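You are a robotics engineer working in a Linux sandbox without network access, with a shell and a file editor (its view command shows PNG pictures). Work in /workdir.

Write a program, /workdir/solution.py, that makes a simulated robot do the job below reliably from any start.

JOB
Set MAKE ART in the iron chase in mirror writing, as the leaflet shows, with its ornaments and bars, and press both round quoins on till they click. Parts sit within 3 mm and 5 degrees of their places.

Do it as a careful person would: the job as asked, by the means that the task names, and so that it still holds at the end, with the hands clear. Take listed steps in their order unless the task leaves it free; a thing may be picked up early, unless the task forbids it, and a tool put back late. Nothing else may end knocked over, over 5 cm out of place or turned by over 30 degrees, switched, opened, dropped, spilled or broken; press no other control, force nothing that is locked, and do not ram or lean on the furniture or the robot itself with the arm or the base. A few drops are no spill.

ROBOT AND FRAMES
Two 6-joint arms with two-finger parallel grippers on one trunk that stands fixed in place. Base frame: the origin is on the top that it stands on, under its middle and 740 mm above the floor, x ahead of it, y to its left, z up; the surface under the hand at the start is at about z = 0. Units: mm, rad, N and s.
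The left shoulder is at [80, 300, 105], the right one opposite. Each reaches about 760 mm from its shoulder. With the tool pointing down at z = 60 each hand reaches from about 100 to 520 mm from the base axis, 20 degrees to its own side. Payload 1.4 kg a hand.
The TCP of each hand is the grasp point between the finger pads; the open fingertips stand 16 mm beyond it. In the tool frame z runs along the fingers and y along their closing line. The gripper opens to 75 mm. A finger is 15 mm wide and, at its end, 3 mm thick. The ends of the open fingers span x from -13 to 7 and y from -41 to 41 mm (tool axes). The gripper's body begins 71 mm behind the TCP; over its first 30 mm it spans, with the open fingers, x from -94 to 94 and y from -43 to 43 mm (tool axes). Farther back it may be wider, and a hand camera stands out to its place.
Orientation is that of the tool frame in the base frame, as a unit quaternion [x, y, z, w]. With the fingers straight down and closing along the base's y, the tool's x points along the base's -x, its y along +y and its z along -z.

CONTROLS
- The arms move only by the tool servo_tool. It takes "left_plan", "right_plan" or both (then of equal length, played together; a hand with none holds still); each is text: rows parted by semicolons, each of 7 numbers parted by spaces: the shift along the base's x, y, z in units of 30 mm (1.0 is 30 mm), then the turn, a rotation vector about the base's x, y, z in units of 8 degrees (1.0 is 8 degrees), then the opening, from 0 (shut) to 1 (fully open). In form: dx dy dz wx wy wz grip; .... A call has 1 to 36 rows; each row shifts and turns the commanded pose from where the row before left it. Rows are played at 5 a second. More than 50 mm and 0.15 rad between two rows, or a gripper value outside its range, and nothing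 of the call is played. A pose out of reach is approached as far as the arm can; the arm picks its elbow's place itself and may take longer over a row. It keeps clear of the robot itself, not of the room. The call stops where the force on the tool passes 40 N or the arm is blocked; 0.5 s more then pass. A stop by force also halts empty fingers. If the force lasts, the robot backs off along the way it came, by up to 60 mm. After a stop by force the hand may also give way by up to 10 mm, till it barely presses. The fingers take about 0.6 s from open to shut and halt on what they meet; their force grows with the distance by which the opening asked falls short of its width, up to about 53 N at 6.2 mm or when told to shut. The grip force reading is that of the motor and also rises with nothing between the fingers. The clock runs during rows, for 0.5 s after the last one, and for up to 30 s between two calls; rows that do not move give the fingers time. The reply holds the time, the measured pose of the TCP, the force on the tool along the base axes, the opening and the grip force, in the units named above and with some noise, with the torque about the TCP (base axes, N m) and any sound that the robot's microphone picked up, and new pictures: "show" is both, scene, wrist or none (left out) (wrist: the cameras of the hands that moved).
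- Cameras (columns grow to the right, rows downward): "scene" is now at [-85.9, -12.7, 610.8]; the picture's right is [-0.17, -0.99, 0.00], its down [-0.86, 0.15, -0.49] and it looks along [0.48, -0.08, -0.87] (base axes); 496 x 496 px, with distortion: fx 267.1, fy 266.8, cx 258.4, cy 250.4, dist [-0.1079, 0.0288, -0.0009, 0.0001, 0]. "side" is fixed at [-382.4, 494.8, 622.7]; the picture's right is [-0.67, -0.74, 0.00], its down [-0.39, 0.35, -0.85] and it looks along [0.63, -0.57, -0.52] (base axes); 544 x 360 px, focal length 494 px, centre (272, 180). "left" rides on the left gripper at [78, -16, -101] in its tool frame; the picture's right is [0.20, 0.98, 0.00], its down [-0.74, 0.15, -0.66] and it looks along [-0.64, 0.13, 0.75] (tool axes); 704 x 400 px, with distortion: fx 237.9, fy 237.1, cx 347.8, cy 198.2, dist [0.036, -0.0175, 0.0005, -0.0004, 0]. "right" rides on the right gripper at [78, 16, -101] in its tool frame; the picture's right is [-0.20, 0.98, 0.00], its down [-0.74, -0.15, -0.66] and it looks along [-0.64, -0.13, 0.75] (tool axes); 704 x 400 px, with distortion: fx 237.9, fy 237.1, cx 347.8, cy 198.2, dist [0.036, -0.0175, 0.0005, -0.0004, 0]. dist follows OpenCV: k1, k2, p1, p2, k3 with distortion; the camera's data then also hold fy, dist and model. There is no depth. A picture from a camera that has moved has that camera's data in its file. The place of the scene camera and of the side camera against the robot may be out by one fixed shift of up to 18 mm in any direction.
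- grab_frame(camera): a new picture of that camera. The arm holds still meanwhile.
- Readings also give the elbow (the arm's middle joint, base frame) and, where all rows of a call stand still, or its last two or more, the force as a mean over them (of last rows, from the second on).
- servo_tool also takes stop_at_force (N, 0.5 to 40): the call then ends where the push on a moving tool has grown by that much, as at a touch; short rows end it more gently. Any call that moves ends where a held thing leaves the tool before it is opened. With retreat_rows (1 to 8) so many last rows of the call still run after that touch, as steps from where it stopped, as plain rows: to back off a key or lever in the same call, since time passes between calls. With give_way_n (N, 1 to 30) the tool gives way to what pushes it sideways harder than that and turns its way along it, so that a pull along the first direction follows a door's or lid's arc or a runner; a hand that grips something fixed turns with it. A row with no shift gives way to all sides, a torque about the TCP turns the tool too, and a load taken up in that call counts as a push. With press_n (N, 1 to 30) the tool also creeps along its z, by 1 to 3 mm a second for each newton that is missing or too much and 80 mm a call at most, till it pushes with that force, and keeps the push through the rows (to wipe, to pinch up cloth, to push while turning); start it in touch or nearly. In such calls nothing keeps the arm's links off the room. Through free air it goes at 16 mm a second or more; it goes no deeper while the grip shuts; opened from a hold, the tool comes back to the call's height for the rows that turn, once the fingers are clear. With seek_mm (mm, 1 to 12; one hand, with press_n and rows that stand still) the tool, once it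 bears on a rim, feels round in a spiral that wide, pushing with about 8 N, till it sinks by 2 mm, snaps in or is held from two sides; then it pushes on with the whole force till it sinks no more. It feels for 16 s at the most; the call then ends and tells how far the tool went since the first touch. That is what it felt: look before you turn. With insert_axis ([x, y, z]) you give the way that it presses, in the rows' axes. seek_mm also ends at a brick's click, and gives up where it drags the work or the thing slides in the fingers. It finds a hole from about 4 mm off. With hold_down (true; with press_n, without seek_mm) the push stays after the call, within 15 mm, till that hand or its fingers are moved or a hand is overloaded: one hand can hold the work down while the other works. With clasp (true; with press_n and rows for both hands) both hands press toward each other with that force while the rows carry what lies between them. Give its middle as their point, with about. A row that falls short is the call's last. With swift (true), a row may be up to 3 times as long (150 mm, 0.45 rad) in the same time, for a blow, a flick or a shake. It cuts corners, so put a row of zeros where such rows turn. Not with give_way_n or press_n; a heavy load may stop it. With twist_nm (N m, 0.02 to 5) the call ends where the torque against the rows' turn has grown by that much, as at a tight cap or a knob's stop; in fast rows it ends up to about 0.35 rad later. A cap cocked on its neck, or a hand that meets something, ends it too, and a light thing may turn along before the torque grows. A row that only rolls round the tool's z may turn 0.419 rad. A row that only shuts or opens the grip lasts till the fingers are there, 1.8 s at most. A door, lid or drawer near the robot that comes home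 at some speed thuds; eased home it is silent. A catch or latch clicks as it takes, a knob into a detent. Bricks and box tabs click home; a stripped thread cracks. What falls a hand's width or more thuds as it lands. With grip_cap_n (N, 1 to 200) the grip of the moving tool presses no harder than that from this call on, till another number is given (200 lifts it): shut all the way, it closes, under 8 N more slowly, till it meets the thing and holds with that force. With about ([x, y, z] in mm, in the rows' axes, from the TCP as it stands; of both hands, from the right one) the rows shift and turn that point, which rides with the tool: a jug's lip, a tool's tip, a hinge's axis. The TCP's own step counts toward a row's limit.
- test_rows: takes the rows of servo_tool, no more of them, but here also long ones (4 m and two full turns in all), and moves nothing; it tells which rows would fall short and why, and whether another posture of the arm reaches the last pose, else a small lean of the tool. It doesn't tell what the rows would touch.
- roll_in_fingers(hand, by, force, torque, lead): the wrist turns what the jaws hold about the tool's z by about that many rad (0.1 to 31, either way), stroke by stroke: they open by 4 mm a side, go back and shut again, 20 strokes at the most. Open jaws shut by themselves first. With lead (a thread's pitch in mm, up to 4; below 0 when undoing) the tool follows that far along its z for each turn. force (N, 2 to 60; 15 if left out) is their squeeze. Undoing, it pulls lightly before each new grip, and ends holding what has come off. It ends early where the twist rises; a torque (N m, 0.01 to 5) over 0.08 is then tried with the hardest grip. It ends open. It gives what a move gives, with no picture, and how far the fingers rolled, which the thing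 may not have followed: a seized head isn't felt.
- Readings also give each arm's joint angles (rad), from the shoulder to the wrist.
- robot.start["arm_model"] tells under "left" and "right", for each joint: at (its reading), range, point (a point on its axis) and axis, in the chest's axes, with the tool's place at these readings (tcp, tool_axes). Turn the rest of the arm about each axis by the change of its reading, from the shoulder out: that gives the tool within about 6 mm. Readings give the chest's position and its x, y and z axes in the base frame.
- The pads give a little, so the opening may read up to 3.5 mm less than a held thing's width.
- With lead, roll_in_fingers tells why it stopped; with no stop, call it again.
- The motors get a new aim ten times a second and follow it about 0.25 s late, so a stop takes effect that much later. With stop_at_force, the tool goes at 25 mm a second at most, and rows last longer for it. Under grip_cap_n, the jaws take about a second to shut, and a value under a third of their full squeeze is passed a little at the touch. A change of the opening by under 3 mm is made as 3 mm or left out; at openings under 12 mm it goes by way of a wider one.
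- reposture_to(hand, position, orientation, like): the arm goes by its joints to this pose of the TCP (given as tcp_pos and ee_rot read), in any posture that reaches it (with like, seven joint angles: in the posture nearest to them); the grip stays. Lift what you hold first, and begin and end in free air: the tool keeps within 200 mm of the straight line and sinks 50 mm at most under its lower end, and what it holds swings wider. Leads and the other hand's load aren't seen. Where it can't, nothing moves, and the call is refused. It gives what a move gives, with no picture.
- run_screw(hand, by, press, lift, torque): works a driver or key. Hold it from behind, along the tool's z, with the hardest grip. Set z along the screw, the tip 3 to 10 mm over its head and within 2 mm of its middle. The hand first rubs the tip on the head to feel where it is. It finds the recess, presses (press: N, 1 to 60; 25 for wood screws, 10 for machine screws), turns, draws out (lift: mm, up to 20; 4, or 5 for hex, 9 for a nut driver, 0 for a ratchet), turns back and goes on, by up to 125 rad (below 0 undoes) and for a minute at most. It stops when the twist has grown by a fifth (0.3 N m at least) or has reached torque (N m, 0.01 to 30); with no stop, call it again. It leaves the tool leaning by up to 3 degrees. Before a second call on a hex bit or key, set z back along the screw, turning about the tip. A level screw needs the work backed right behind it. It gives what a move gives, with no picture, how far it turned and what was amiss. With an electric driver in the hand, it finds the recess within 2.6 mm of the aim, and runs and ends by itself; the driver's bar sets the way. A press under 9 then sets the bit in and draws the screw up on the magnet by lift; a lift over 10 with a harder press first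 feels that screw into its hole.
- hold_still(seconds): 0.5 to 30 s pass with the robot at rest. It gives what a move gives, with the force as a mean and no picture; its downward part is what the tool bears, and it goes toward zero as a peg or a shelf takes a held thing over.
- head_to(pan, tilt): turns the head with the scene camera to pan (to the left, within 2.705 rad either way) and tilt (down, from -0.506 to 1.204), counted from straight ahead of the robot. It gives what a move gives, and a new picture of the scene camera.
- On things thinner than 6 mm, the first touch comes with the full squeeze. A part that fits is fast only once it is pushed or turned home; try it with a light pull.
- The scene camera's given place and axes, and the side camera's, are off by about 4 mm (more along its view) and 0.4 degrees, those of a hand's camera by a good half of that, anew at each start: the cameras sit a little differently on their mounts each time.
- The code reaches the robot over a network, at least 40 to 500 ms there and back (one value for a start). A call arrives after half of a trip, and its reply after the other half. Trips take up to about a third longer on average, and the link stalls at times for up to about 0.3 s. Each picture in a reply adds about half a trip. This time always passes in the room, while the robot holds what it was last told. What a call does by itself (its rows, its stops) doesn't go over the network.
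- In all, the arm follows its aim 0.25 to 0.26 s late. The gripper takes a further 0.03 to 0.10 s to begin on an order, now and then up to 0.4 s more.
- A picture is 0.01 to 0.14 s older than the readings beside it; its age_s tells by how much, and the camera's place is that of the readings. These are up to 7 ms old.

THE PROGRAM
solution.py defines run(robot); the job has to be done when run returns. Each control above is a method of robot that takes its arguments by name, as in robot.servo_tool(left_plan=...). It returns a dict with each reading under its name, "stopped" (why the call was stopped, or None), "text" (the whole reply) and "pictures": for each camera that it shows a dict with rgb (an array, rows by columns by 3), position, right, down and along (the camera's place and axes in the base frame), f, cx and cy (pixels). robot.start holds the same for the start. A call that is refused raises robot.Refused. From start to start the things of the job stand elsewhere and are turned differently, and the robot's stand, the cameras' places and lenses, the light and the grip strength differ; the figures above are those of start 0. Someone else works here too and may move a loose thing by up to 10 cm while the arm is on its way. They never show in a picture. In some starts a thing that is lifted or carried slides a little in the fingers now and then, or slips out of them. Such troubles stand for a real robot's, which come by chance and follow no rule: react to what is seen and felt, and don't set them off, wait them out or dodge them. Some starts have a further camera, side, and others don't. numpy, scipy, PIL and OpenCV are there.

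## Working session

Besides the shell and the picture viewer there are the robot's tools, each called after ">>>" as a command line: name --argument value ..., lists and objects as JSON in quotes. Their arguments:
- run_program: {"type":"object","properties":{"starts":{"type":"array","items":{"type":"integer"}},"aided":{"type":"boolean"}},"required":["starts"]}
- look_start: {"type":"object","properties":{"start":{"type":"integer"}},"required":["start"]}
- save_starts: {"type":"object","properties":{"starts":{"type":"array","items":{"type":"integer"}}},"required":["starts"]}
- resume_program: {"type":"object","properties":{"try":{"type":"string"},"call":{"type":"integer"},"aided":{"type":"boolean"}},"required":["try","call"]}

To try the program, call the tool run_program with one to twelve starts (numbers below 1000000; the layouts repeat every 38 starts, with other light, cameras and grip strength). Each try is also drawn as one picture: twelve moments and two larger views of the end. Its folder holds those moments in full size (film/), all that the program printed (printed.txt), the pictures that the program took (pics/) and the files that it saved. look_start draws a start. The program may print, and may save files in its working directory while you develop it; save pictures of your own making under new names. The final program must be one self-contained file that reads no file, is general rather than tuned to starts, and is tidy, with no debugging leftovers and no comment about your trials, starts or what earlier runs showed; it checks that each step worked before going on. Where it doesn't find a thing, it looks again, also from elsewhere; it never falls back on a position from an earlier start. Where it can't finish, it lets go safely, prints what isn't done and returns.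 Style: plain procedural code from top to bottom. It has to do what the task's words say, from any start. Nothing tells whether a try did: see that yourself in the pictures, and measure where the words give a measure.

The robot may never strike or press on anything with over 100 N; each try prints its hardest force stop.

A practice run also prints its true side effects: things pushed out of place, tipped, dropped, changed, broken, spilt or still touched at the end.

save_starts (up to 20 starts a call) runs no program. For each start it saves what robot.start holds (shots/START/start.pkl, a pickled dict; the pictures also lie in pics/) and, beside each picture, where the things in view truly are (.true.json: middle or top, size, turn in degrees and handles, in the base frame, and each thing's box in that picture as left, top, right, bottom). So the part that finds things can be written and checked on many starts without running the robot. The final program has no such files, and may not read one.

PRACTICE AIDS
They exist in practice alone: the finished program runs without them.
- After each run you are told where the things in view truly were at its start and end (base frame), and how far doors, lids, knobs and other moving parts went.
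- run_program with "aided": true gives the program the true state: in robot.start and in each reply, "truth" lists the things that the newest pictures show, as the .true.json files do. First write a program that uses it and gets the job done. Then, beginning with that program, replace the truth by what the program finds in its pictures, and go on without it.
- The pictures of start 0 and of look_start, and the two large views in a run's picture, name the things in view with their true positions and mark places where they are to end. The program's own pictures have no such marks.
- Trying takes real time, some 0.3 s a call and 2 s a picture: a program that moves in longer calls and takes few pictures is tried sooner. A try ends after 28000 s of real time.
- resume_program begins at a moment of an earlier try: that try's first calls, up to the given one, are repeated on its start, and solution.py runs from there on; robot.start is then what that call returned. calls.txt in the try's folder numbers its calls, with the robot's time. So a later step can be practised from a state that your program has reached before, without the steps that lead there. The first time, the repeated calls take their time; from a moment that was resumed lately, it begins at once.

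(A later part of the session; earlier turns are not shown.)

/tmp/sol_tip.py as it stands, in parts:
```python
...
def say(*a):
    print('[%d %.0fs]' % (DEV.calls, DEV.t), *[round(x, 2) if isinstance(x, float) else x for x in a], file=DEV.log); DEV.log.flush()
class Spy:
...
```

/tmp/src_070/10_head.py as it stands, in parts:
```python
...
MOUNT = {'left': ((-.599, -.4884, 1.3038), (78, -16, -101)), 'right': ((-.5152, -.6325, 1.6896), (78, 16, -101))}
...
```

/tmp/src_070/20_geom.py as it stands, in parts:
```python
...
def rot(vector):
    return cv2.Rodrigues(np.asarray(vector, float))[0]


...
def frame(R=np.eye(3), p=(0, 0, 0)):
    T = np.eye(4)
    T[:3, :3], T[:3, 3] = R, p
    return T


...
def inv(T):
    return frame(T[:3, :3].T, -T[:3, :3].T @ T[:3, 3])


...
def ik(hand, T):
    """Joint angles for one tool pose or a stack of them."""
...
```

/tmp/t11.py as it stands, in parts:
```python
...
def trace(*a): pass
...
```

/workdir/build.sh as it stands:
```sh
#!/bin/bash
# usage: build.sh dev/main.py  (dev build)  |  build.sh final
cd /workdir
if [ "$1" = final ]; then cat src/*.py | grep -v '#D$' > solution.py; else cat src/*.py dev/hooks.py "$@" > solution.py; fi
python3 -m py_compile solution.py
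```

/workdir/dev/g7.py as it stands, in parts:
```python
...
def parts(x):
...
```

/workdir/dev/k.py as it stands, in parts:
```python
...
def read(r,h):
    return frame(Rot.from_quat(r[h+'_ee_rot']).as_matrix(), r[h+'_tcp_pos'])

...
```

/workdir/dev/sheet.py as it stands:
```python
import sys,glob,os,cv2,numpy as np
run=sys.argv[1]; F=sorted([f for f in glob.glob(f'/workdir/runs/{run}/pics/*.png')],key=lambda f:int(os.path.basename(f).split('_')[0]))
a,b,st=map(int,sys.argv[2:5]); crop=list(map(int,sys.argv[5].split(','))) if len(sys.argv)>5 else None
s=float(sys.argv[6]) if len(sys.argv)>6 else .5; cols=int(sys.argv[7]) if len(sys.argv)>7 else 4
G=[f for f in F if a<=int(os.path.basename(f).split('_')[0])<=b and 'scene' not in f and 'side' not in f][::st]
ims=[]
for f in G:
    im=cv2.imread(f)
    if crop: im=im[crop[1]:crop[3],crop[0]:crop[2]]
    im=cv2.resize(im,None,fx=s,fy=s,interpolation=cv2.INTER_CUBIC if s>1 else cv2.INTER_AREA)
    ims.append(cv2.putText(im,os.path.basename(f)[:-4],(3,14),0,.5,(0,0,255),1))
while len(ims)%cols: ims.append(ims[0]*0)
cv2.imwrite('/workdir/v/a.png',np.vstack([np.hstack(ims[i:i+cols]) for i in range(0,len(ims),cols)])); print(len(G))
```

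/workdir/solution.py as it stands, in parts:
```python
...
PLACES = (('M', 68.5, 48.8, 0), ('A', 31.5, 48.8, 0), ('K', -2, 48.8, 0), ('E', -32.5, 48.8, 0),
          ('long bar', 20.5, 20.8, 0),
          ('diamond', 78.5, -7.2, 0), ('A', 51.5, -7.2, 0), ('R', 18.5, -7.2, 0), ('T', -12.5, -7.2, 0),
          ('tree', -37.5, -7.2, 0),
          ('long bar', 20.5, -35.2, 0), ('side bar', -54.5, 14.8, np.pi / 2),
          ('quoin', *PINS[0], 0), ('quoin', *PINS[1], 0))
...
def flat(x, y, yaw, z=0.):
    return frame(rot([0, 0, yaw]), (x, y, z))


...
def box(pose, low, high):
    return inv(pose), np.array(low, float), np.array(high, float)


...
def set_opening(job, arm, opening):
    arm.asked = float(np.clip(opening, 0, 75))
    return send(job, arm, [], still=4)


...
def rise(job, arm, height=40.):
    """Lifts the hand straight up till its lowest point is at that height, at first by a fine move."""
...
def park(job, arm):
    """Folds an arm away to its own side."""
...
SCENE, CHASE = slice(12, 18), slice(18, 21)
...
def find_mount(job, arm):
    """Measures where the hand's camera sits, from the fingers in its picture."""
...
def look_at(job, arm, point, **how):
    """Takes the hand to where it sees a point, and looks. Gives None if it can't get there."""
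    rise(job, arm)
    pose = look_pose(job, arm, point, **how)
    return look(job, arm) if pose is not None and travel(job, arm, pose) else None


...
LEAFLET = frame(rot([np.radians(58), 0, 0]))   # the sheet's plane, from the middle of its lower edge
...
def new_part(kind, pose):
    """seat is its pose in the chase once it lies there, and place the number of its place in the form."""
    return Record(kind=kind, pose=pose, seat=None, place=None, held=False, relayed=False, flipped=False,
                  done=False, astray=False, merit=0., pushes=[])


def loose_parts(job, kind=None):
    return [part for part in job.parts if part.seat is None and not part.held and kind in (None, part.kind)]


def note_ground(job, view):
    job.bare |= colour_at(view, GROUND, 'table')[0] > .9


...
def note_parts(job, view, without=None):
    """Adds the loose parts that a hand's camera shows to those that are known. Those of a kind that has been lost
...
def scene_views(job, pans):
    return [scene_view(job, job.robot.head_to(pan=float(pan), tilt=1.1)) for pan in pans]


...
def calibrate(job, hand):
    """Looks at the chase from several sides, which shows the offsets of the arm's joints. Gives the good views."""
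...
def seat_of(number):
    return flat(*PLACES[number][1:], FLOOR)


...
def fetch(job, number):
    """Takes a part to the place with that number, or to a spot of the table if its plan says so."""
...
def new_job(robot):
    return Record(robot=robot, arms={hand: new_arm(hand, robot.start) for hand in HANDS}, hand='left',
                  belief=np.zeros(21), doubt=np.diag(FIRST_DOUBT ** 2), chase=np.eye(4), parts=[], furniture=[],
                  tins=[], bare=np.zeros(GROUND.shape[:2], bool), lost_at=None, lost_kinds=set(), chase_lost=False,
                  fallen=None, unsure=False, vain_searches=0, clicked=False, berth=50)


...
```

View /workdir/v/a.png

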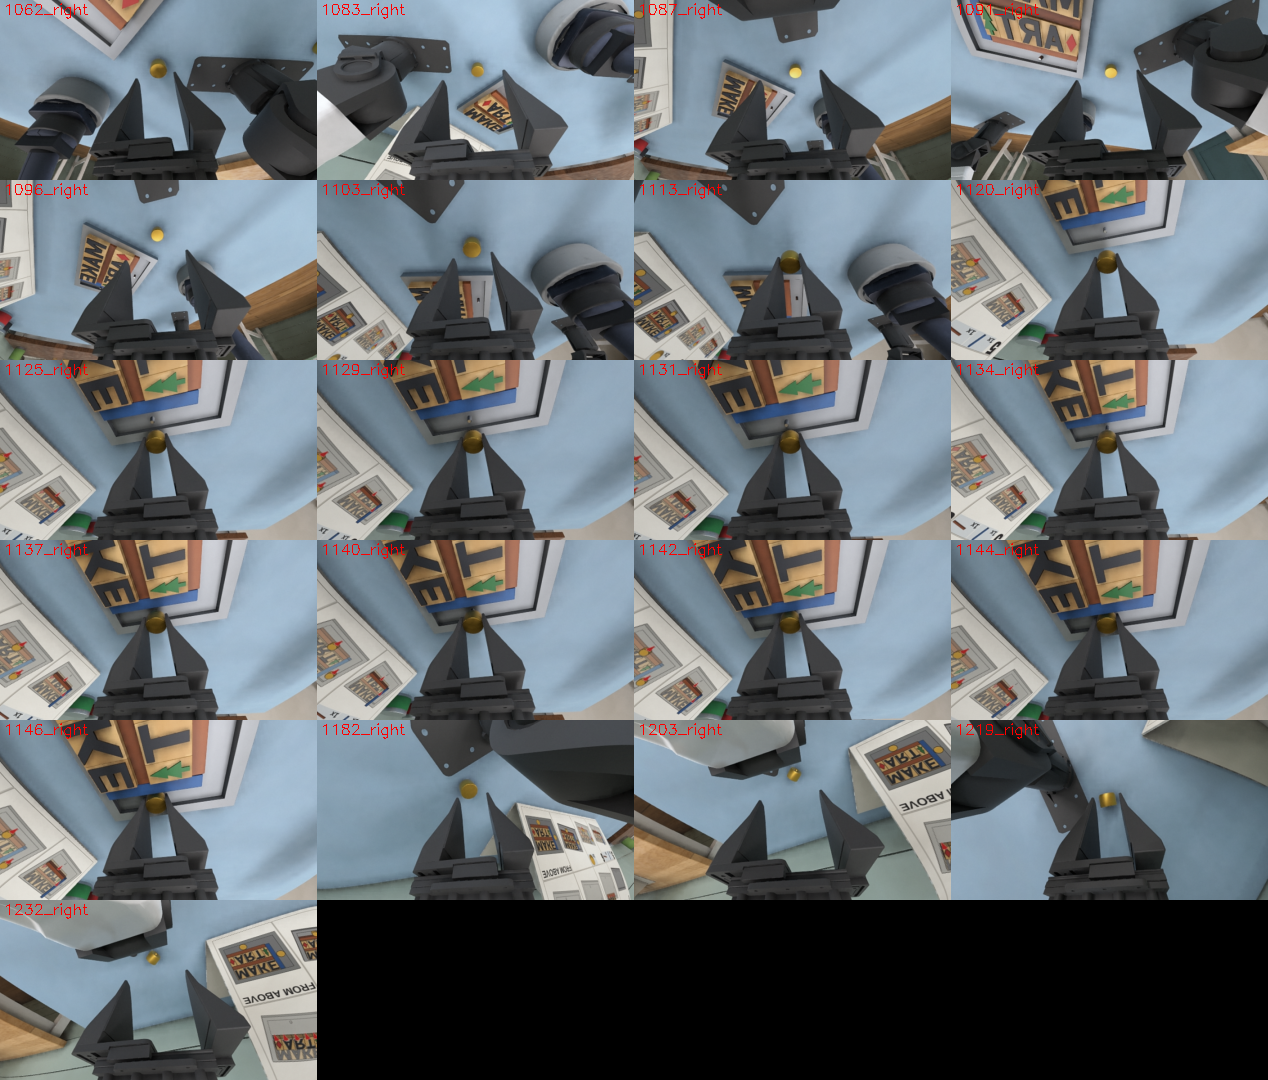

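```bash
cd /workdir; for d in runs/*_start*; do n=${d##*start}; if [ $((n % 38)) = 20 ]; then echo "== $d $(wc -l < $d/calls.txt)"; grep -h 'Trying again\|Stopped\|Not done\|form is set' $d/printed.txt | uniq -c | head -12; fi; done; sed -n 1176,1236p runs/072_start4086/calls.txt | tr '\n' ';'; cat dev/hooks.py; cat dev/main.py dev/lim.py
```

```text
== runs/028_start20 9
      1 Stopped: the right arm finds no way to its resting place
      1 Not done: the M of place 1
      1 Not done: the A of place 2
      1 Not done: the K of place 3
      1 Not done: the E of place 4
      1 Not done: the long bar of place 5
      1 Not done: the diamond of place 6
      1 Not done: the A of place 7
      1 Not done: the R of place 8
      1 Not done: the T of place 9
      1 Not done: the tree of place 10
      1 Not done: the long bar of place 11
== runs/030_start20 
      1 Stopped: 1.00133 is not a number from 0 to 1
      1 Not done: the M of place 1
      1 Not done: the A of place 2
      1 Not done: the K of place 3
      1 Not done: the E of place 4
      1 Not done: the long bar of place 5
      1 Not done: the diamond of place 6
      1 Not done: the A of place 7
      1 Not done: the R of place 8
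      1 Not done: the T of place 9
      1 Not done: the tree of place 10
      1 Not done: the long bar of place 11
== runs/031_start20 1041
      1 Stopped: no quoin is within reach
      1 Not done: the quoin of place 14
== runs/032_start20 1119
     25 Trying again: found no way to take the quoin
      1 Stopped: too many setbacks
      1 Not done: the quoin of place 14
== runs/034_start20 166
      1 The form is set and both quoins have clicked.
== runs/059_start3060 1438
      1 Trying again: lost sight of the A
      1 Trying again: the form was jostled
      1 Stopped: the left arm finds no way to its resting place
      1 Not done: the quoin of place 14
== runs/060_start3060 2187
      1 Trying again: the fingers did not close on the quoin
     24 Trying again: found no way to take the quoin
      1 Stopped: too many setbacks
      1 Not done: the quoin of place 14
== runs/061_start3060 3208
     25 Trying again: found no way to take the quoin
      1 Stopped: too many setbacks
      1 Not done: the quoin of place 14
== runs/062_start3060 1248
== runs/063_start3060 1303
== runs/064_start3060 1467
      1 The form is set and both quoins have clicked.
== runs/065_start3098 1148
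      1 The form is set and both quoins have clicked.
== runs/065_start3136 1249
      1 Trying again: lost sight of the long bar
      1 The form is set and both quoins have clicked.
== runs/065_start3174 1178
      1 The form is set and both quoins have clicked.
== runs/069_start2072 1220
      1 Trying again: lost sight of the tree
      1 The form is set and both quoins have clicked.
== runs/072_start4086 3168
      1 Trying again: lost sight of the K
      1 Trying again: the K slipped out of the fingers
      1 Trying again: the quoin slipped out of the fingers
      1 Trying again: the fingers did not close on the quoin
      1 Trying again: the fingers met something beside the quoin
      2 Trying again: found no way to take the quoin
      1 Trying again: the fingers met something beside the quoin
      7 Trying again: found no way to take the quoin
      1 Trying again: the fingers met something beside the quoin
      3 Trying again: found no way to take the quoin
      1 Trying again: the fingers met something beside the quoin
      4 Trying again: found no way to take the quoin
1176 1783.1 s test_rows;1177 1783.3 s test_rows;1178 1783.5 s test_rows;1179 1783.6 s test_rows;1180 1783.8 s test_rows;1181 1784.0 s test_rows;1182 1784.2 s test_rows;1183 1784.4 s test_rows;1184 1784.6 s test_rows;1185 1785.0 s test_rows;1186 1785.2 s test_rows;1187 1785.4 s test_rows;1188 1785.7 s test_rows;1189 1785.8 s test_rows;1190 1786.1 s test_rows;1191 1786.3 s test_rows;1192 1786.5 s test_rows;1193 1788.8 s servo_tool;1194 1789.0 s test_rows;1195 1790.0 s test_rows;1196 1792.4 s servo_tool;1197 1792.6 s test_rows;1198 1792.8 s test_rows;1199 1793.0 s test_rows;1200 1793.2 s test_rows;1201 1793.3 s test_rows;1202 1793.6 s test_rows;1203 1793.8 s test_rows;1204 1794.0 s test_rows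;1205 1794.2 s test_rows;1206 1794.4 s test_rows;1207 1794.6 s test_rows;1208 1794.8 s test_rows;1209 1794.9 s test_rows;1210 1795.1 s test_rows;1211 1795.3 s test_rows;1212 1795.5 s test_rows;1213 1795.7 s test_rows;1214 1795.9 s test_rows;1215 1796.2 s test_rows;1216 1796.3 s test_rows;1217 1796.5 s test_rows;1218 1796.7 s test_rows;1219 1796.9 s test_rows;1220 1797.1 s test_rows;1221 1799.7 s servo_tool;1222 1799.9 s test_rows;1223 1800.9 s test_rows;1224 1801.9 s test_rows;1225 1804.5 s servo_tool;1226 1804.7 s test_rows;1227 1804.9 s test_rows;1228 1805.0 s test_rows;1229 1805.2 s test_rows;1230 1805.4 s test_rows;1231 1805.7 s test_rows;1232 1805.9 s test_rows;1233 1806.0 s test_rows;1234 1806.2 s test_rows;1235 1806.4 s test_rows;1236 1806.6 s test_rows;
import pickle, time
np.set_printoptions(suppress=True, linewidth=220, precision=2)
DEV = Record(truths=[], data=[], log=open('trace.txt', 'w'), calls=0, pics=0, views=[], last=None, truth=None, t0=time.time(), t=0)
def say(*a):
    print('[%d %.0fs]' % (DEV.calls, DEV.t), *[round(x, 2) if isinstance(x, float) else x for x in a], file=DEV.log); DEV.log.flush()
class Spy:
    def __init__(self, robot): self.r = robot; self.start = robot.start; self.Refused = robot.Refused
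    def __getattr__(self, name):
        def call(**k):
            reply = getattr(self.r, name)(**k); DEV.calls += 1; DEV.t = reply.get('t', DEV.t); DEV.last = reply
            DEV.pics += len(reply.get('pictures') or {})
            if reply.get('truth'): DEV.truth = reply['truth']; DEV.truths.append((DEV.calls, DEV.pics, reply['truth']))
            extra = [l for l in reply['text'].split('\n') if not l.startswith(('t:', 'taken', 'stops so far', 'left_', 'right_', 'chest', 'head pan', 'left joints allow', 'right joints allow'))]
            if extra: say('TEXT', name, extra)
            return reply
        return call
def trace(what, job, *a):
    if what == 'send':
        arm, r = a; h = arm.hand
        DEV.data.append((h, arm.q, arm.aim, r.get(h + '_mean force'), r[h + '_wrist_force'], r[h + '_ft_torque'], DEV.calls))
        say('  send', h, tool_pose(job, arm)[:3, 3], 'lag', (1e3 * (arm.aim - arm.q)).round(0), 'F', r.get(h + '_mean force'), 'open', r[h + '_opening'], r[h + '_grip_force'])
    elif what == 'settle': say(' settle', *a[1:])
    elif what == 'travel': say(' travel', a[0].hand, a[1], a[2], len(a[3]))
    elif what == 'look':
        a[1].call = DEV.pics; say(' look #%d' % DEV.pics, a[0].hand if a[0] else 'scene')
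    elif what == 'fit':
        view, kind, fit, doubt = a
        say(' fit', kind, 'share', fit.share, fit.count, 'd', fit.twist * [1, 1, 1, 1e3, 1e3, 1e3], 'sd', np.sqrt(np.diag(fit.doubt)) * [1, 1, 1, 1e3, 1e3, 1e3], 'at', fit.pose[:3, 3], np.degrees(yaw_of(fit.pose)))
        DEV.views.append(dict(call=view.call, kind=kind, K=view.K, dist=view.dist, cam=view.pose, pose=fit.pose, share=fit.share, hand=view.arm.hand if view.arm else 'scene'))
    elif what == 'state':
        pickle.dump({k: v for k, v in vars(job).items() if k != 'robot'}, open('state_%04d.pkl' % DEV.calls, 'wb')); say('STATE', *a)
        pickle.dump(DEV.truths, open('truths.pkl', 'wb'))
        pickle.dump(DEV.views, open('views.pkl', 'wb')); open('npics.txt', 'w').write(str(DEV.pics)); pickle.dump(DEV.data, open('data.pkl', 'wb'))
    elif what == 'end':
        if DEV.truth: judge(job)
        open('npics.txt', 'w').write(str(DEV.pics)); pickle.dump(DEV.truths, open('truths.pkl', 'wb'))
    else: say(*a)
def judge(job):
    T = job.robot.head_to(pan=0., tilt=1.1)['truth']
    C = next((true_pose(t) for t in T if t['name'] == 'iron chase'), None)
    if C is None: return say('JUDGE no chase')
    C = flat(*C[:2, 3], yaw_of(C) + np.pi * (abs(wrap(yaw_of(C) - yaw_of(job.chase))) > 1.5))
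    worst, out = 0, []
    for k, place in enumerate(PLACES):
        c = [(np.linalg.norm((inv(C) @ true_pose(t))[:2, 3] - place[1:3]), i) for i, t in enumerate(T) if NAMES.get(t['name']) == place[0]]
        if not c: out.append(place[0] + ' unseen'); continue
        d, i = min(c); t = T[i]; P = inv(C) @ true_pose(t)
        yaw = 0 if place[0] == 'quoin' else np.degrees(wrap(yaw_of(P) - place[3], np.pi if place[0] in HALF_TURN_ALIKE else 2 * np.pi))
        worst = max(worst, d)
        if d > 2.3 or abs(yaw) > 3 or t['tilt'] or t['foot_top_z'][0] != 5: out.append('%s %s yaw %.0f tilt %s z %s' % (place[0], P[:2, 3] - place[1:3], yaw, t['tilt'], t['foot_top_z']))
    say('JUDGE worst', worst, out)
NAMES = {'letter %s block' % k.lower(): k for k in 'MAKERT'}
NAMES.update({'diamond ornament block': 'diamond', 'tree ornament block': 'tree', 'long spacing bar': 'long bar', 'side bar': 'side bar', 'round quoin': 'quoin'})
def true_pose(t): return flat(t['centre'][0], t['centre'][1], np.radians(t['yaw']))
def load_job(robot, path, more=0):
    job = new_job(robot); vars(job).update(pickle.load(open(path, 'rb'))); DEV.calls = int(path[-8:-4]) + more
    return job
RESUME = None
def resumed(job):
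    return load_job(job.robot, RESUME) if RESUME else job
_recover = recover
def recover(job):
    if time.time() - DEV.t0 > 3300: raise GiveUp('dev limit')
    _recover(job)bash: runs/030_start20/calls.txt: No such file or directory
```

```bash
cd /workdir; grep -v test_rows runs/072_start4086/calls.txt | awk '$1>1000 && $1<1500' | tr '\n' ';' | sed 's/servo_tool/s/g'; echo; python3 dev/sheet.py 072_start4086 1182 1232 1 150,50,550,330 1.5 2; grep -n "SIZE = " -A3 src/*.py | head; ls runs/064_start3060 | head -30
```

```text
1002 1502.3 s s;1004 1504.9 s s;1006 1506.6 s s;1007 1508.3 s s;1009 1510.8 s s;1010 1511.7 s s;1011 1513.8 s s;1020 1523.5 s s;1021 1524.4 s s;1024 1529.1 s s;1025 1529.9 s s;1028 1534.6 s s;1029 1535.4 s s;1030 1537.4 s s;1033 1541.8 s s;1034 1542.7 s s;1035 1553.2 s s;1040 1556.6 s s;1041 1557.5 s s;1043 1559.6 s s;1045 1562.0 s s;1047 1563.6 s s;1048 1565.3 s s;1050 1568.0 s s;1051 1568.9 s s;1054 1571.3 s s;1057 1575.3 s s;1058 1576.2 s s;1059 1578.4 s s;1060 1579.9 s s;1061 1581.2 s s;1062 1582.2 s s;1063 1583.9 s s;1064 1585.5 s s;1065 1586.8 s s;1066 1587.7 s s;1067 1589.9 s s;1068 1590.8 s s;1069 1593.2 s s;1070 1595.1 s s;1071 1596.0 s s;1072 1597.9 s s;1073 1599.1 s s;1074 1600.0 s s;1075 1601.7 s s;1076 1602.9 s s;1077 1603.8 s s;1078 1605.9 s s;1079 1606.7 s s;1080 1608.8 s s;1081 1609.6 s s;1082 1613.7 s s;1083 1614.5 s s;1084 1620.2 s s;1085 1621.9 s s;1086 1624.2 s s;1087 1627.5 s s;1089 1632.7 s s;1093 1646.8 s s;1098 1667.1 s s;1100 1673.9 s s;1103 1685.4 s s;1105 1691.7 s s;1108 1703.2 s s;1110 1709.4 s s;1115 1721.2 s s;1117 1723.9 s s;1118 1724.8 s s;1120 1727.0 s s;1122 1729.6 s s;1124 1731.6 s s;1126 1733.3 s s;1128 1734.9 s s;1129 1736.6 s s;1130 1738.3 s s;1132 1740.9 s s;1133 1742.6 s s;1135 1744.6 s s;1138 1748.3 s s;1139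 1749.2 s s;1140 1753.5 s s;1153 1765.8 s s;1154 1766.8 s s;1156 1768.1 s s;1158 1769.2 s s;1160 1770.3 s s;1162 1772.1 s s;1163 1773.8 s s;1166 1777.8 s s;1167 1778.7 s s;1168 1781.5 s s;1193 1788.8 s s;1196 1792.4 s s;1221 1799.7 s s;1225 1804.5 s s;1250 1811.7 s s;1255 1817.7 s s;1280 1825.0 s s;1285 1830.8 s s;1310 1838.0 s s;1314 1842.9 s s;1339 1850.3 s s;1344 1856.3 s s;1369 1863.6 s s;1373 1867.8 s s;1376 1872.3 s s;1377 1873.1 s s;1380 1877.7 s s;1381 1878.6 s s;1384 1881.2 s s;1385 1882.0 s s;1386 1883.8 s s;1389 1886.5 s s;1390 1887.4 s s;1391 1890.5 s s;1396 1897.3 s s;1397 1898.1 s s;1400 1904.0 s s;1401 1904.9 s s;1402 1908.2 s s;1403 1909.0 s s;1406 1915.0 s s;1407 1915.8 s s;1408 1919.0 s s;1439 1993.0 s s;1442 2003.0 s s;1444 2006.0 s s;1445 2006.8 s s;1448 2011.5 s s;1449 2012.3 s s;1452 2014.9 s s;1453 2015.8 s s;1454 2017.6 s s;1457 2020.3 s s;1458 2021.3 s s;1459 2024.3 s s;1464 2031.2 s s;1465 2032.0 s s;1468 2038.0 s s;1469 2038.9 s s;1470 2042.0 s s;1471 2042.9 s s;1474 2048.9 s s;1475 2049.7 s s;1476 2053.1 s s;1481 2064.8 s s;1483 2067.9 s s;1484 2068.7 s s;1486 2070.0 s s;1488 2071.0 s s;1490 2072.8 s s;1491 2074.7 s s;
4
src/10_head.py:20:SIZE = {'M': (40, 42, BLOCK_TOP), 'A': (34, 42, BLOCK_TOP), 'K': (33, 42, BLOCK_TOP), 'E': (28, 42, BLOCK_TOP),
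src/10_head.py-21-        'R': (32, 42, BLOCK_TOP), 'T': (30, 42, BLOCK_TOP), 'diamond': (20, 42, BLOCK_TOP),
src/10_head.py-22-        'tree': (20, 42, BLOCK_TOP), 'long bar': (136, 14, 14), 'side bar': (110, 14, 14), 'quoin': (26, 26, 19)}
src/10_head.py-23-HALF_TURN_ALIKE = ('diamond', 'long bar', 'side bar')
calls.txt
data.pkl
film
film.png
npics.txt
pics
printed.txt
solution.py
state_1178.pkl
state_1364.pkl
state_1463.pkl
trace.txt
truths.pkl
views.pkl
```

View /workdir/v/a.png

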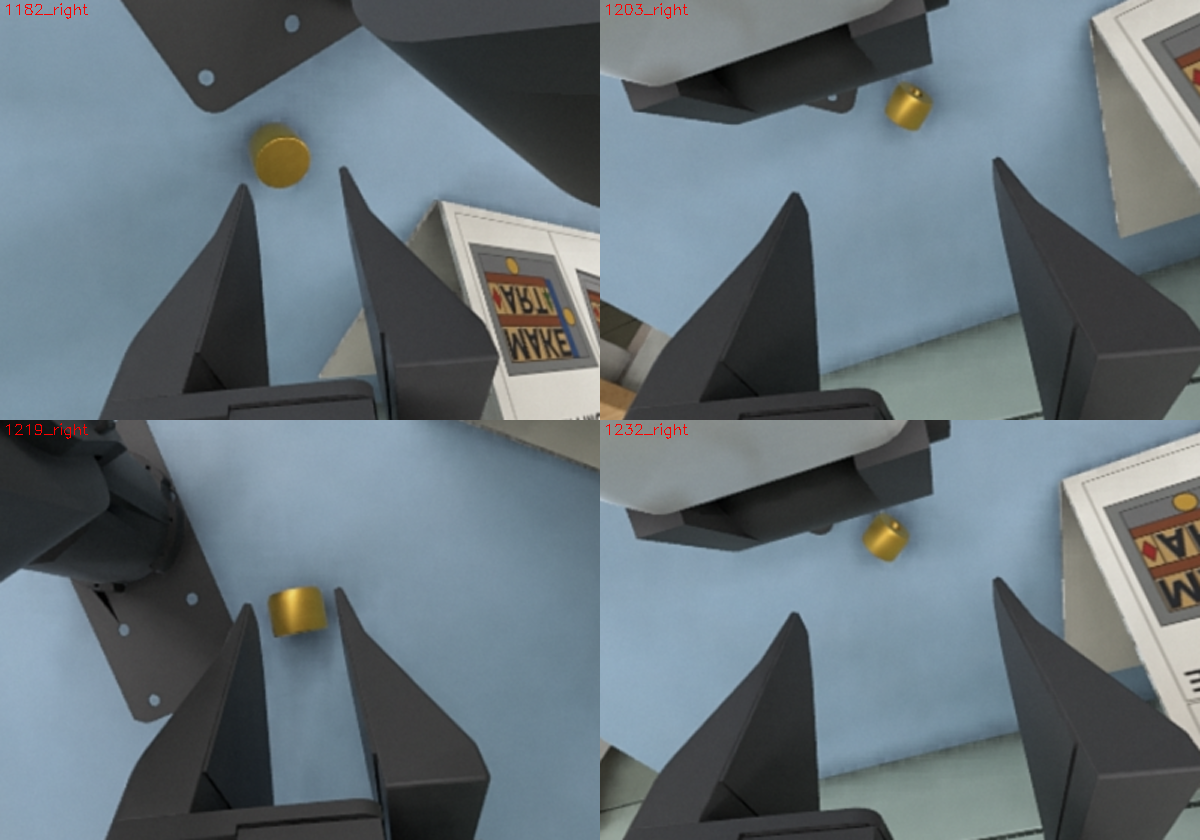

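```bash
cd /workdir; cp solution.py /tmp/solution_071.py; rm -rf /tmp/src_071; cp -r src /tmp/src_071; cat > dev/r4086.py <<'E'
def run(robot):
    robot = Spy(robot); job = new_job(robot)
    try:
        for number in range(13):
            part = new_part(PLACES[number][0], np.eye(4)); part.seat, part.place, part.done = seat_of(number), number, True
            job.parts.append(part)
        job.chase = flat(220, -63, np.radians(-133))
        pose = flat(*REFLEAF)
        job.furniture = [box(pose @ LEAFLET, (-218, -10, -200), (218, 320, 6)), box(pose, (-2000, 205, 0), (2000, 900, 900))]
        job.tins = [box(pose, (-2000, 50, 0), (2000, 185, 58))]; job.berth = 28
        job.belief[CHASE] = 220, -63, np.radians(-133); job.doubt[CHASE, CHASE] = np.diag([1., 1., 1e-4])
        job.hand = 'right'; arm = job.arms['right']; arm.asked = arm.opening
        rise(job, arm); park(job, arm); find_mount(job, arm)
        calibrate(job, 'right')
        for view in scene_views(job, (.7, -.7, 0)): note_ground(job, view)
        set_opening(job, arm, 75)
        job.lost_kinds.add('quoin')
        note_parts(job, look_at(job, arm, np.array([125., -380, 0])))
        say('PARTS', [(p.kind, p.pose[:3, 3], p.pose[:3, 2]) for p in loose_parts(job)])
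        trace('state', job, 'ready')
        fetch(job, 13)
    except (Setback, GiveUp) as e:
        print('ended', e)
    trace('state', job, 'end')
E
python3 - <<'E'
import pickle
print('REFLEAF =',tuple(map(float,pickle.load(open('/tmp/ref_leaf.pkl','rb'))[20])),file=open('/workdir/dev/r4086.py','a'))
E
./build.sh dev/r4086.py; tail -2 solution.py
```

```text
    trace('state', job, 'end')
REFLEAF = (373.7569026574813, -168.61485851460552, -2.398242540137269)
```

>>> resume_program --try "072_start4086" --call 1139 --aided true

```text
start 4086: the program ran to its end; ended at 1826 s after 54 calls; force stops 0; side effects: none; picture: runs/073_start4086/film.png
truly, at the start (base frame, mm): iron chase middle [220.0, -63.0, 8.0], turned -133.0 degrees; letter m block middle [440.0, 357.0, 12.0], turned -72.0 degrees; letter a block middle [481.0, 116.0, 12.0], turned -179.0 degrees; letter k block middle [231.0, 214.0, 12.0], turned 62.0 degrees; letter e block middle [111.0, 77.0, 12.0], turned 45.0 degrees; diamond ornament block middle [471.0, 243.0, 12.0], turned -173.0 degrees; letter a block middle [620.0, 66.0, 12.0], turned -98.0 degrees; letter r block middle [380.0, 21.0, 12.0], turned 4.0 degrees; letter t block middle [314.0, 276.0, 12.0], turned -14.0 degrees; tree ornament block middle [372.0, 159.0, 12.0], turned 172.0 degrees; long spacing bar middle [214.0, -247.0, 7.0], turned 42.0 degrees; long spacing bar middle [-59.0, -205.0, 7.0], turned -160.0 degrees; side bar middle [313.0, -147.0, 7.0], turned 48.0 degrees; round quoin middle [122.0, -381.0, 10.0], turned 131.0 degrees; round quoin middle [77.0, -144.0, 10.0], turned 8.0 degrees; leaflet middle [432.0, -238.0, 133.0], turned -138.0 degrees
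truly, at the end (base frame, mm): iron chase middle [220.0, -63.0, 8.0], turned -133.0 degrees; letter m block middle [208.0, -146.0, 17.0], turned -133.0 degrees; letter a block middle [234.0, -119.0, 17.0], turned -133.0 degrees; letter k block middle [257.0, -95.0, 17.0], turned -133.0 degrees; letter e block middle [278.0, -72.0, 17.0], turned -133.0 degrees; diamond ornament block middle [160.0, -115.0, 17.0], turned 47.0 degrees; letter a block middle [179.0, -96.0, 17.0], turned -133.0 degrees; letter r block middle [201.0, -72.0, 17.0], turned -133.0 degrees; letter t block middle [223.0, -49.0, 17.0], turned -133.0 degrees; tree ornament block middle [239.0, -31.0, 17.0], turned -133.0 degrees; long spacing bar middle [180.0, -53.0, 12.0], turned 47.0 degrees; long spacing bar middle [221.0, -92.0, 12.0], turned -133.0 degrees; side bar middle [268.0, -33.0, 12.0], turned -44.0 degrees; round quoin middle [128.0, -379.0, 13.0], turned 167.0 degrees; round quoin middle [281.0, -17.0, 15.0], turned -11.0 degrees; leaflet middle [432.0, -238.0, 133.0], turned -138.0 degrees
ended the fingers met something beside the quoin
```

```bash
cd /workdir; cp /tmp/solution_071.py solution.py; cut -c1-260 runs/073_start4086/trace.txt | grep -v 'TEXT test_rows' | tail -60; ls runs/073_start4086
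```

```text
[39 1806s]  fit quoin share 0.29 22 d [ 1.12  1.28 -0.94  0.27 -0.75  0.02] sd [ 1.61  3.46  0.57  6.46 42.78  6.45] at [ 119.26 -389.38   14.28] -53.15
[39 1806s] lie quoin (1.5707963267948966, 0, 0) 0.8978882 0
[39 1806s]  fit quoin share 0.92 71 d [ -1.1   -0.42  -1.07  -0.31 125.51   0.08] sd [ 0.51  1.39  0.56  6.3  30.76  6.48] at [ 113.38 -384.6    12.58] -15.91
[39 1806s] bore 0.21309066
[39 1806s] lie quoin (1.5707963267948966, 0, 0) 0.8978882 0.92
[39 1806s]  fit quoin share 0.59 46 d [   1.62    0.02   -0.96    0.3  -134.16    0.19] sd [ 0.72  1.5   0.67  6.37 58.15  6.52] at [ 110.59 -384.19   13.02] -0.78
[39 1806s]  fit quoin share 0.62 48 d [   1.3    -0.36   -0.89    0.26 -106.95    0.17] sd [ 0.92  2.82  1.19  6.39 66.63  6.52] at [ 110.28 -384.29   12.64] 0.77
[39 1806s] bore 0.1617446
[39 1806s] lie quoin (1.5707963267948966, 0, 0) 0.8978882 0.59
[39 1806s]  fit quoin share 0.31 24 d [ 0.47  0.29  1.94 -0.02  0.1   0.04] sd [ 0.51  1.62  0.71  6.4  40.36  6.52] at [ 106.07 -388.43   13.29] 36.9
[39 1806s]  fit quoin share 0.32 25 d [ 1.09  2.15  2.48 -0.03 54.55  0.11] sd [ 0.74  3.67  1.48  6.43 57.17  6.52] at [ 106.89 -388.49   15.15] 40.02
[39 1806s] lie quoin (1.5707963267948966, 0, 0) 0.8978882 0
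[39 1806s]  fit quoin share 0.56 44 d [  0.49   0.1   -0.55   0.55 -19.55   0.06] sd [ 0.58  1.48  0.51  6.41 31.42  6.48] at [ 101.19 -390.36   13.1 ] 65.78
[39 1806s]  fit quoin share 0.58 45 d [  0.62   0.57  -0.67   0.55 -16.23   0.06] sd [ 0.85  2.63  0.81  6.43 31.99  6.48] at [ 101.12 -390.2    13.57] 65.97
[39 1806s] lie quoin (1.5707963267948966, 0, 0) 0.8978882 0.56
[39 1806s]  fit quoin share 0.38 29 d [-0.8   0.07 -1.81  0.2  28.27 -0.08] sd [ 0.98  1.58  0.41  6.51 38.15  6.45] at [  99.11 -396.91   13.07] 98.51
[39 1806s]  fit quoin share 0.36 28 d [-0.62  0.81 -1.91  0.19 26.84 -0.06] sd [ 1.68  3.3   0.47  6.51 37.91  6.45] at [  98.99 -396.74   13.81] 98.43
[39 1806s] lie quoin (1.5707963267948966, 0, 0) 0.8978882 0
[39 1806s]  fit quoin share 0.38 28 d [ -2.9    0.37   0.71  -0.28 -20.3   -0.07] sd [ 1.03  1.64  0.43  6.43 39.08  6.45] at [ 104.95 -402.36   13.37] 125.73
[39 1806s]  fit quoin share 0.37 27 d [ -1.73   1.72   1.17   0.05 -69.51  -0.03] sd [ 1.75  4.12  0.52  6.44 50.85  6.45] at [ 104.61 -401.15   14.72] 122.91
[39 1806s] lie quoin (1.5707963267948966, 0, 0) 0.8978882 0
[39 1806s]  fit quoin share 0.74 53 d [-0.38 -0.08  0.36 -0.04 43.56 -0.07] sd [ 0.7   1.48  0.6   6.35 35.98  6.48] at [ 107.   -403.32   12.92] 159.38
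[39 1806s]  fit quoin share 0.74 53 d [-0.48 -0.39  0.26 -0.06 44.64 -0.06] sd [ 0.89  2.65  0.98  6.37 35.99  6.49] at [ 107.05 -403.45   12.61] 159.45
[39 1806s] bore 0.18287563
[39 1806s] lie quoin (1.5707963267948966, 0, 0) 0.8978882 0.74
[39 1806s]  fit quoin share 0.57 41 d [ -0.2   -0.08   0.08   0.01 -91.92  -0.04] sd [ 0.86  1.52  0.74  6.35 51.51  6.52] at [ 111.57 -404.09   12.92] -178.38
[39 1806s]  fit quoin share 0.54 39 d [ -0.2   -0.47  -0.24  -0.06 -88.4   -0.03] sd [ 0.92  2.93  1.31  6.37 49.89  6.52] at [ 111.6  -404.4    12.53] -178.17
[39 1806s] bore 0.1984005
[39 1806s] lie quoin (1.5707963267948966, 0, 0) 0.8978882 0.57
[39 1806s]  fit quoin share 0.39 28 d [ -2.5   -0.12  -0.25   0.08 -11.71  -0.3 ] sd [ 0.93  1.6   0.78  6.39 47.78  6.52] at [ 118.08 -401.06   12.88] -143.8
[39 1806s]  fit quoin share 0.49 35 d [ 0.33  3.71 -3.41  0.09 13.84  0.07] sd [ 0.9   3.12  1.26  6.38 32.69  6.52] at [ 117.73 -405.28   16.71] -142.31
[39 1806s] lie quoin (1.5707963267948966, 0, 0) 0.8978882 0
[39 1806s]  fit quoin share 0.69 50 d [  0.5    0.07  -0.38  -0.29 -86.34   0.04] sd [ 0.75  1.49  0.56  6.39 35.27  6.48] at [ 119.13 -399.09   13.07] -118.05
[39 1806s]  fit quoin share 0.62 45 d [  0.16   0.36  -0.08  -0.33 -58.78   0.01] sd [ 1.16  2.74  0.95  6.43 41.16  6.48] at [ 118.99 -398.67   13.36] -116.47
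[39 1806s] bore 0.05006385
[39 1806s] lie quoin (1.5707963267948966, 0, 0) 0.8978882 0.69
[39 1806s]  fit quoin share 0.37 23 d [ 1.68  1.94 -0.25  0.02 -0.26  0.13] sd [  0.63   0.81   1.55   6.43   6.51 100.18] at [ 112.52 -394.41   -0.25] -0.61
[39 1806s]  fit quoin share 0.35 22 d [ 1.82  1.51 -1.22  0.05 -0.22  0.13] sd [  0.81   1.46   3.11   6.43   6.52 100.18] at [ 112.66 -394.84   -1.22] -0.61
[39 1806s] lie quoin (0, 0, 0) 0.763501 0
[39 1806s] PARTS [('quoin', array([ 113.38, -384.6 ,   12.58]), array([-0.27, -0.96,  0.  ]))]
[39 1806s] STATE ready
[40 1811s]   send right [ 117.23 -373.2   131.6 ] lag [ 3.  2. 12. -2. 10. -9.] F [-0.6, -1.59, 0.89] open 35.3 0.1
[41 1811s]  travel right -0.7 [8, -7, 28, 28] 0
[41 1811s] CANNOT work at right [ 110.03 -396.33   20.26] [-1.49  0.13  0.8  -0.43  0.18 -0.31]
[42 1814s]   send right [ 117.47 -372.88  131.67] lag [ 4. -0. 12. -3. 10. -4.] F [-0.48, -1.8, 1.17] open 32.5 0.0
[43 1814s]  travel right -0.7 [8, 8, 28, 28] 0
[43 1814s] CANNOT work at right [ 110.8  -393.65   20.72] [-1.38 -0.27  0.96 -0.53  0.08 -0.46]
[44 1816s]   send right [ 117.48 -372.69  131.51] lag [-0.  1. 12. -3. 10.  0.] F [-0.64, -1.59, 1.16] open 35.3 0.1
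[45 1816s]  travel right 0.12 [8, -20, 28, 28] 0
[48 1816s]  travel right 1.06 [8, 8, 28, 28] 2
[48 1816s] PLAN quoin right 3.06 26 35 17.03 [289.5 110. ]
[49 1816s]  travel right 0.12 [8, -20, 28, 28] 0
[51 1824s]   send right [ 108.92 -396.9    54.84] lag [ -5.  11.  11. -13.  12.  -5.] F [1.06, 0.31, 1.44] open 35.3 0.0
[52 1825s]   send right [ 108.92 -396.9    54.84] lag [ -5.  10.  10. -12.  11.  -5.] F [0.6, -0.46, 1.34] open 35.3 0.1
[52 1825s]  look #11 right
[52 1825s]  fit quoin share 0.85 41 d [-6.2  -0.1  -1.82 -0.33 24.82 -0.17] sd [ 0.5   1.3   0.15  6.36 18.97  7.57] at [ 107.92 -381.16   12.9 ] -14.5
[52 1825s]  settle 0 5.37 14.69 False
[54 1826s]   send right [ 108.62 -396.93   54.65] lag [-3. -8.  9. -7. -6.  4.] F None open 35.3 0.0
[54 1826s] BARRED 1
[54 1826s] STATE end
calls.txt
data.pkl
film
film.png
npics.txt
pics
printed.txt
solution.py
state_0039.pkl
state_0054.pkl
trace.txt
truths.pkl
views.pkl
```

```bash
cd /workdir; grep -n "JOINT_LOW\|JOINT_HIGH\|^def tool" -A2 src/10_head.py src/20_geom.py | head -40; cut -c1-200 runs/073_start4086/trace.txt | grep -v 'TEXT test_rows' | grep 'chase\|BARRED\|TEXT' | head -20; cat > /tmp/u1.py <<'E'
exec(open('/workdir/dev/lib.py').read())
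mount=frame(rot(MOUNT['right'][0]),MOUNT['right'][1])
def toolof(f):
    d=json.load(open(f)); C=frame(np.array([d['right'],d['down'],d['along']]).T,d['position']); return C@inv(mount)
for r in ('072_start4086','069_start2072','065_start3098','065_start3136','065_start3174'):
    for f in sorted(glob.glob(f'/workdir/runs/{r}/pics/*_right.json'),key=lambda f:int(os.path.basename(f).split('_')[0])):
        T=toolof(f)
        if np.hypot(T[0,3]-115,T[1,3]+385)<45 and T[2,3]<75:
            print(r,os.path.basename(f),T[:3,3],'z',T[:3,2],'side %.0f'%np.degrees(np.arcsin(T[2,1])),'lean %.0f'%np.degrees(np.arcsin(T[2,0])),'q',ik('right',T))
E
python3 /tmp/u1.py
```

```text
src/10_head.py:57:JOINT_LOW = np.array([-2.55, -1.50, -1.17, -3.05, -1.48, -2.05])
src/10_head.py:58:JOINT_HIGH = np.array([2.55, 2.0, 1.45, -0.04, 1.48, 2.05])
src/10_head.py-59-# How far a joint's command has to lead it, backward and forward, and how much more for each mm of reach.
src/10_head.py-60-FRICTION = np.array([[-.0045, -.002, -.009, -.008, -.006, -.0065], [.0045, .006, .008, .005, .006, .0065]])
--
src/20_geom.py:54:def tool(p, yaw, lean=0., side=0.):
src/20_geom.py-55-    """A tool pose with the fingers down; lean swings them away from the camera, side along their closing line."""
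src/20_geom.py-56-    return frame(rot([0, 0, yaw]) @ rot([0, -lean, 0]) @ rot([side, 0, 0]) @ DOWN, p)
--
src/20_geom.py:93:    return np.minimum(q - JOINT_LOW, JOINT_HIGH - q).min(-1)
src/20_geom.py-94-
src/20_geom.py-95-
[12 1766s]  fit chase share 0.98 253 d [-12.79 -21.62   3.8  -47.39  54.39 -46.04] sd [0.26 0.14 0.27 6.65 3.61 2.08] at [212.92 -38.9    3.8 ] -135.64
[16 1771s]  fit chase share 0.98 252 d [-0.17 -3.91  0.22 -2.61  5.68  0.26] sd [0.16 0.13 0.17 3.3  3.47 2.02] at [216.88 -60.49   0.22] -133.18
[20 1778s]  fit chase share 0.79 190 d [ 2.59  0.65 -0.66 -1.05  2.72 -2.05] sd [0.19 0.1  0.18 2.85 4.01 1.77] at [217.72 -66.06  -0.66] -133.66
[24 1784s]  fit chase share 0.9 256 d [ 0.3  -3.56 -0.   -1.21  8.26 -1.61] sd [0.1  0.11 0.19 3.96 1.88 1.09] at [215.68 -61.47  -0.  ] -134.45
[28 1788s]  fit chase share 0.92 212 d [ 0.02 -0.39 -0.56 -3.33  0.73 -0.16] sd [0.29 0.19 0.44 3.87 3.87 1.83] at [217.33 -64.33  -0.56] -134.63
[54 1826s] BARRED 1
072_start4086 1182_right.json [ 111.54 -402.06   57.79] z [ 0.12  0.24 -0.96] side 15 lean -3 q [-1.13 -0.32  0.81 -0.33  0.21  0.87]
072_start4086 1219_right.json [ 115.92 -406.5    46.6 ] z [ 0.19  0.54 -0.82] side 1 lean 35 q [-1.51  0.17  0.68 -0.28  0.22 -0.29]
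072_start4086 1552_right.json [ 115.11 -404.38   46.15] z [ 0.13  0.55 -0.83] side 1 lean 34 q [-1.45  0.18  0.67 -0.28  0.19 -0.26]
072_start4086 2273_right.json [ 116.14 -405.74   46.64] z [ 0.16  0.42 -0.89] side 2 lean 27 q [-1.49  0.03  0.74 -0.34  0.2  -0.34]
072_start4086 2779_right.json [ 114.9  -403.99   45.95] z [ 0.2   0.53 -0.82] side 2 lean 35 q [-1.53  0.16  0.7  -0.29  0.23 -0.29]
072_start4086 3243_right.json [ 114.93 -404.71   45.88] z [ 0.21  0.53 -0.82] side 1 lean 35 q [-1.53  0.16  0.7  -0.29  0.23 -0.3 ]
069_start2072 1144_right.json [ 114.27 -399.     55.62] z [-0.12  0.32 -0.94] side 15 lean 12 q [-0.96 -0.11  0.74 -0.29  0.08  0.65]
069_start2072 1160_right.json [ 116.33 -396.03   60.86] z [-0.13  0.31 -0.94] side 15 lean 12 q [-0.93 -0.12  0.73 -0.27  0.08  0.64]
065_start3098 1081_right.json [ 115.12 -397.95   55.13] z [-0.14  0.31 -0.94] side 15 lean 13 q [-0.93 -0.11  0.74 -0.29  0.07  0.64]
065_start3098 1097_right.json [ 117.   -395.69   60.41] z [-0.14  0.3  -0.94] side 14 lean 12 q [-0.91 -0.13  0.73 -0.27  0.07  0.64]
065_start3136 1174_right.json [ 115.66 -395.9    56.17] z [-0.14  0.31 -0.94] side 15 lean 13 q [-0.92 -0.12  0.74 -0.29  0.08  0.64]
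065_start3136 1190_right.json [ 116.56 -395.99   61.75] z [-0.15  0.31 -0.94] side 15 lean 13 q [-0.91 -0.11  0.72 -0.26  0.07  0.64]
065_start3174 1106_right.json [ 114.01 -395.8    53.49] z [-0.11  0.32 -0.94] side 15 lean 13 q [-0.96 -0.11  0.75 -0.3   0.09  0.62]
065_start3174 1122_right.json [ 113.89 -395.23   60.96] z [-0.12  0.31 -0.94] side 14 lean 13 q [-0.95 -0.14  0.73 -0.27  0.08  0.61]
```

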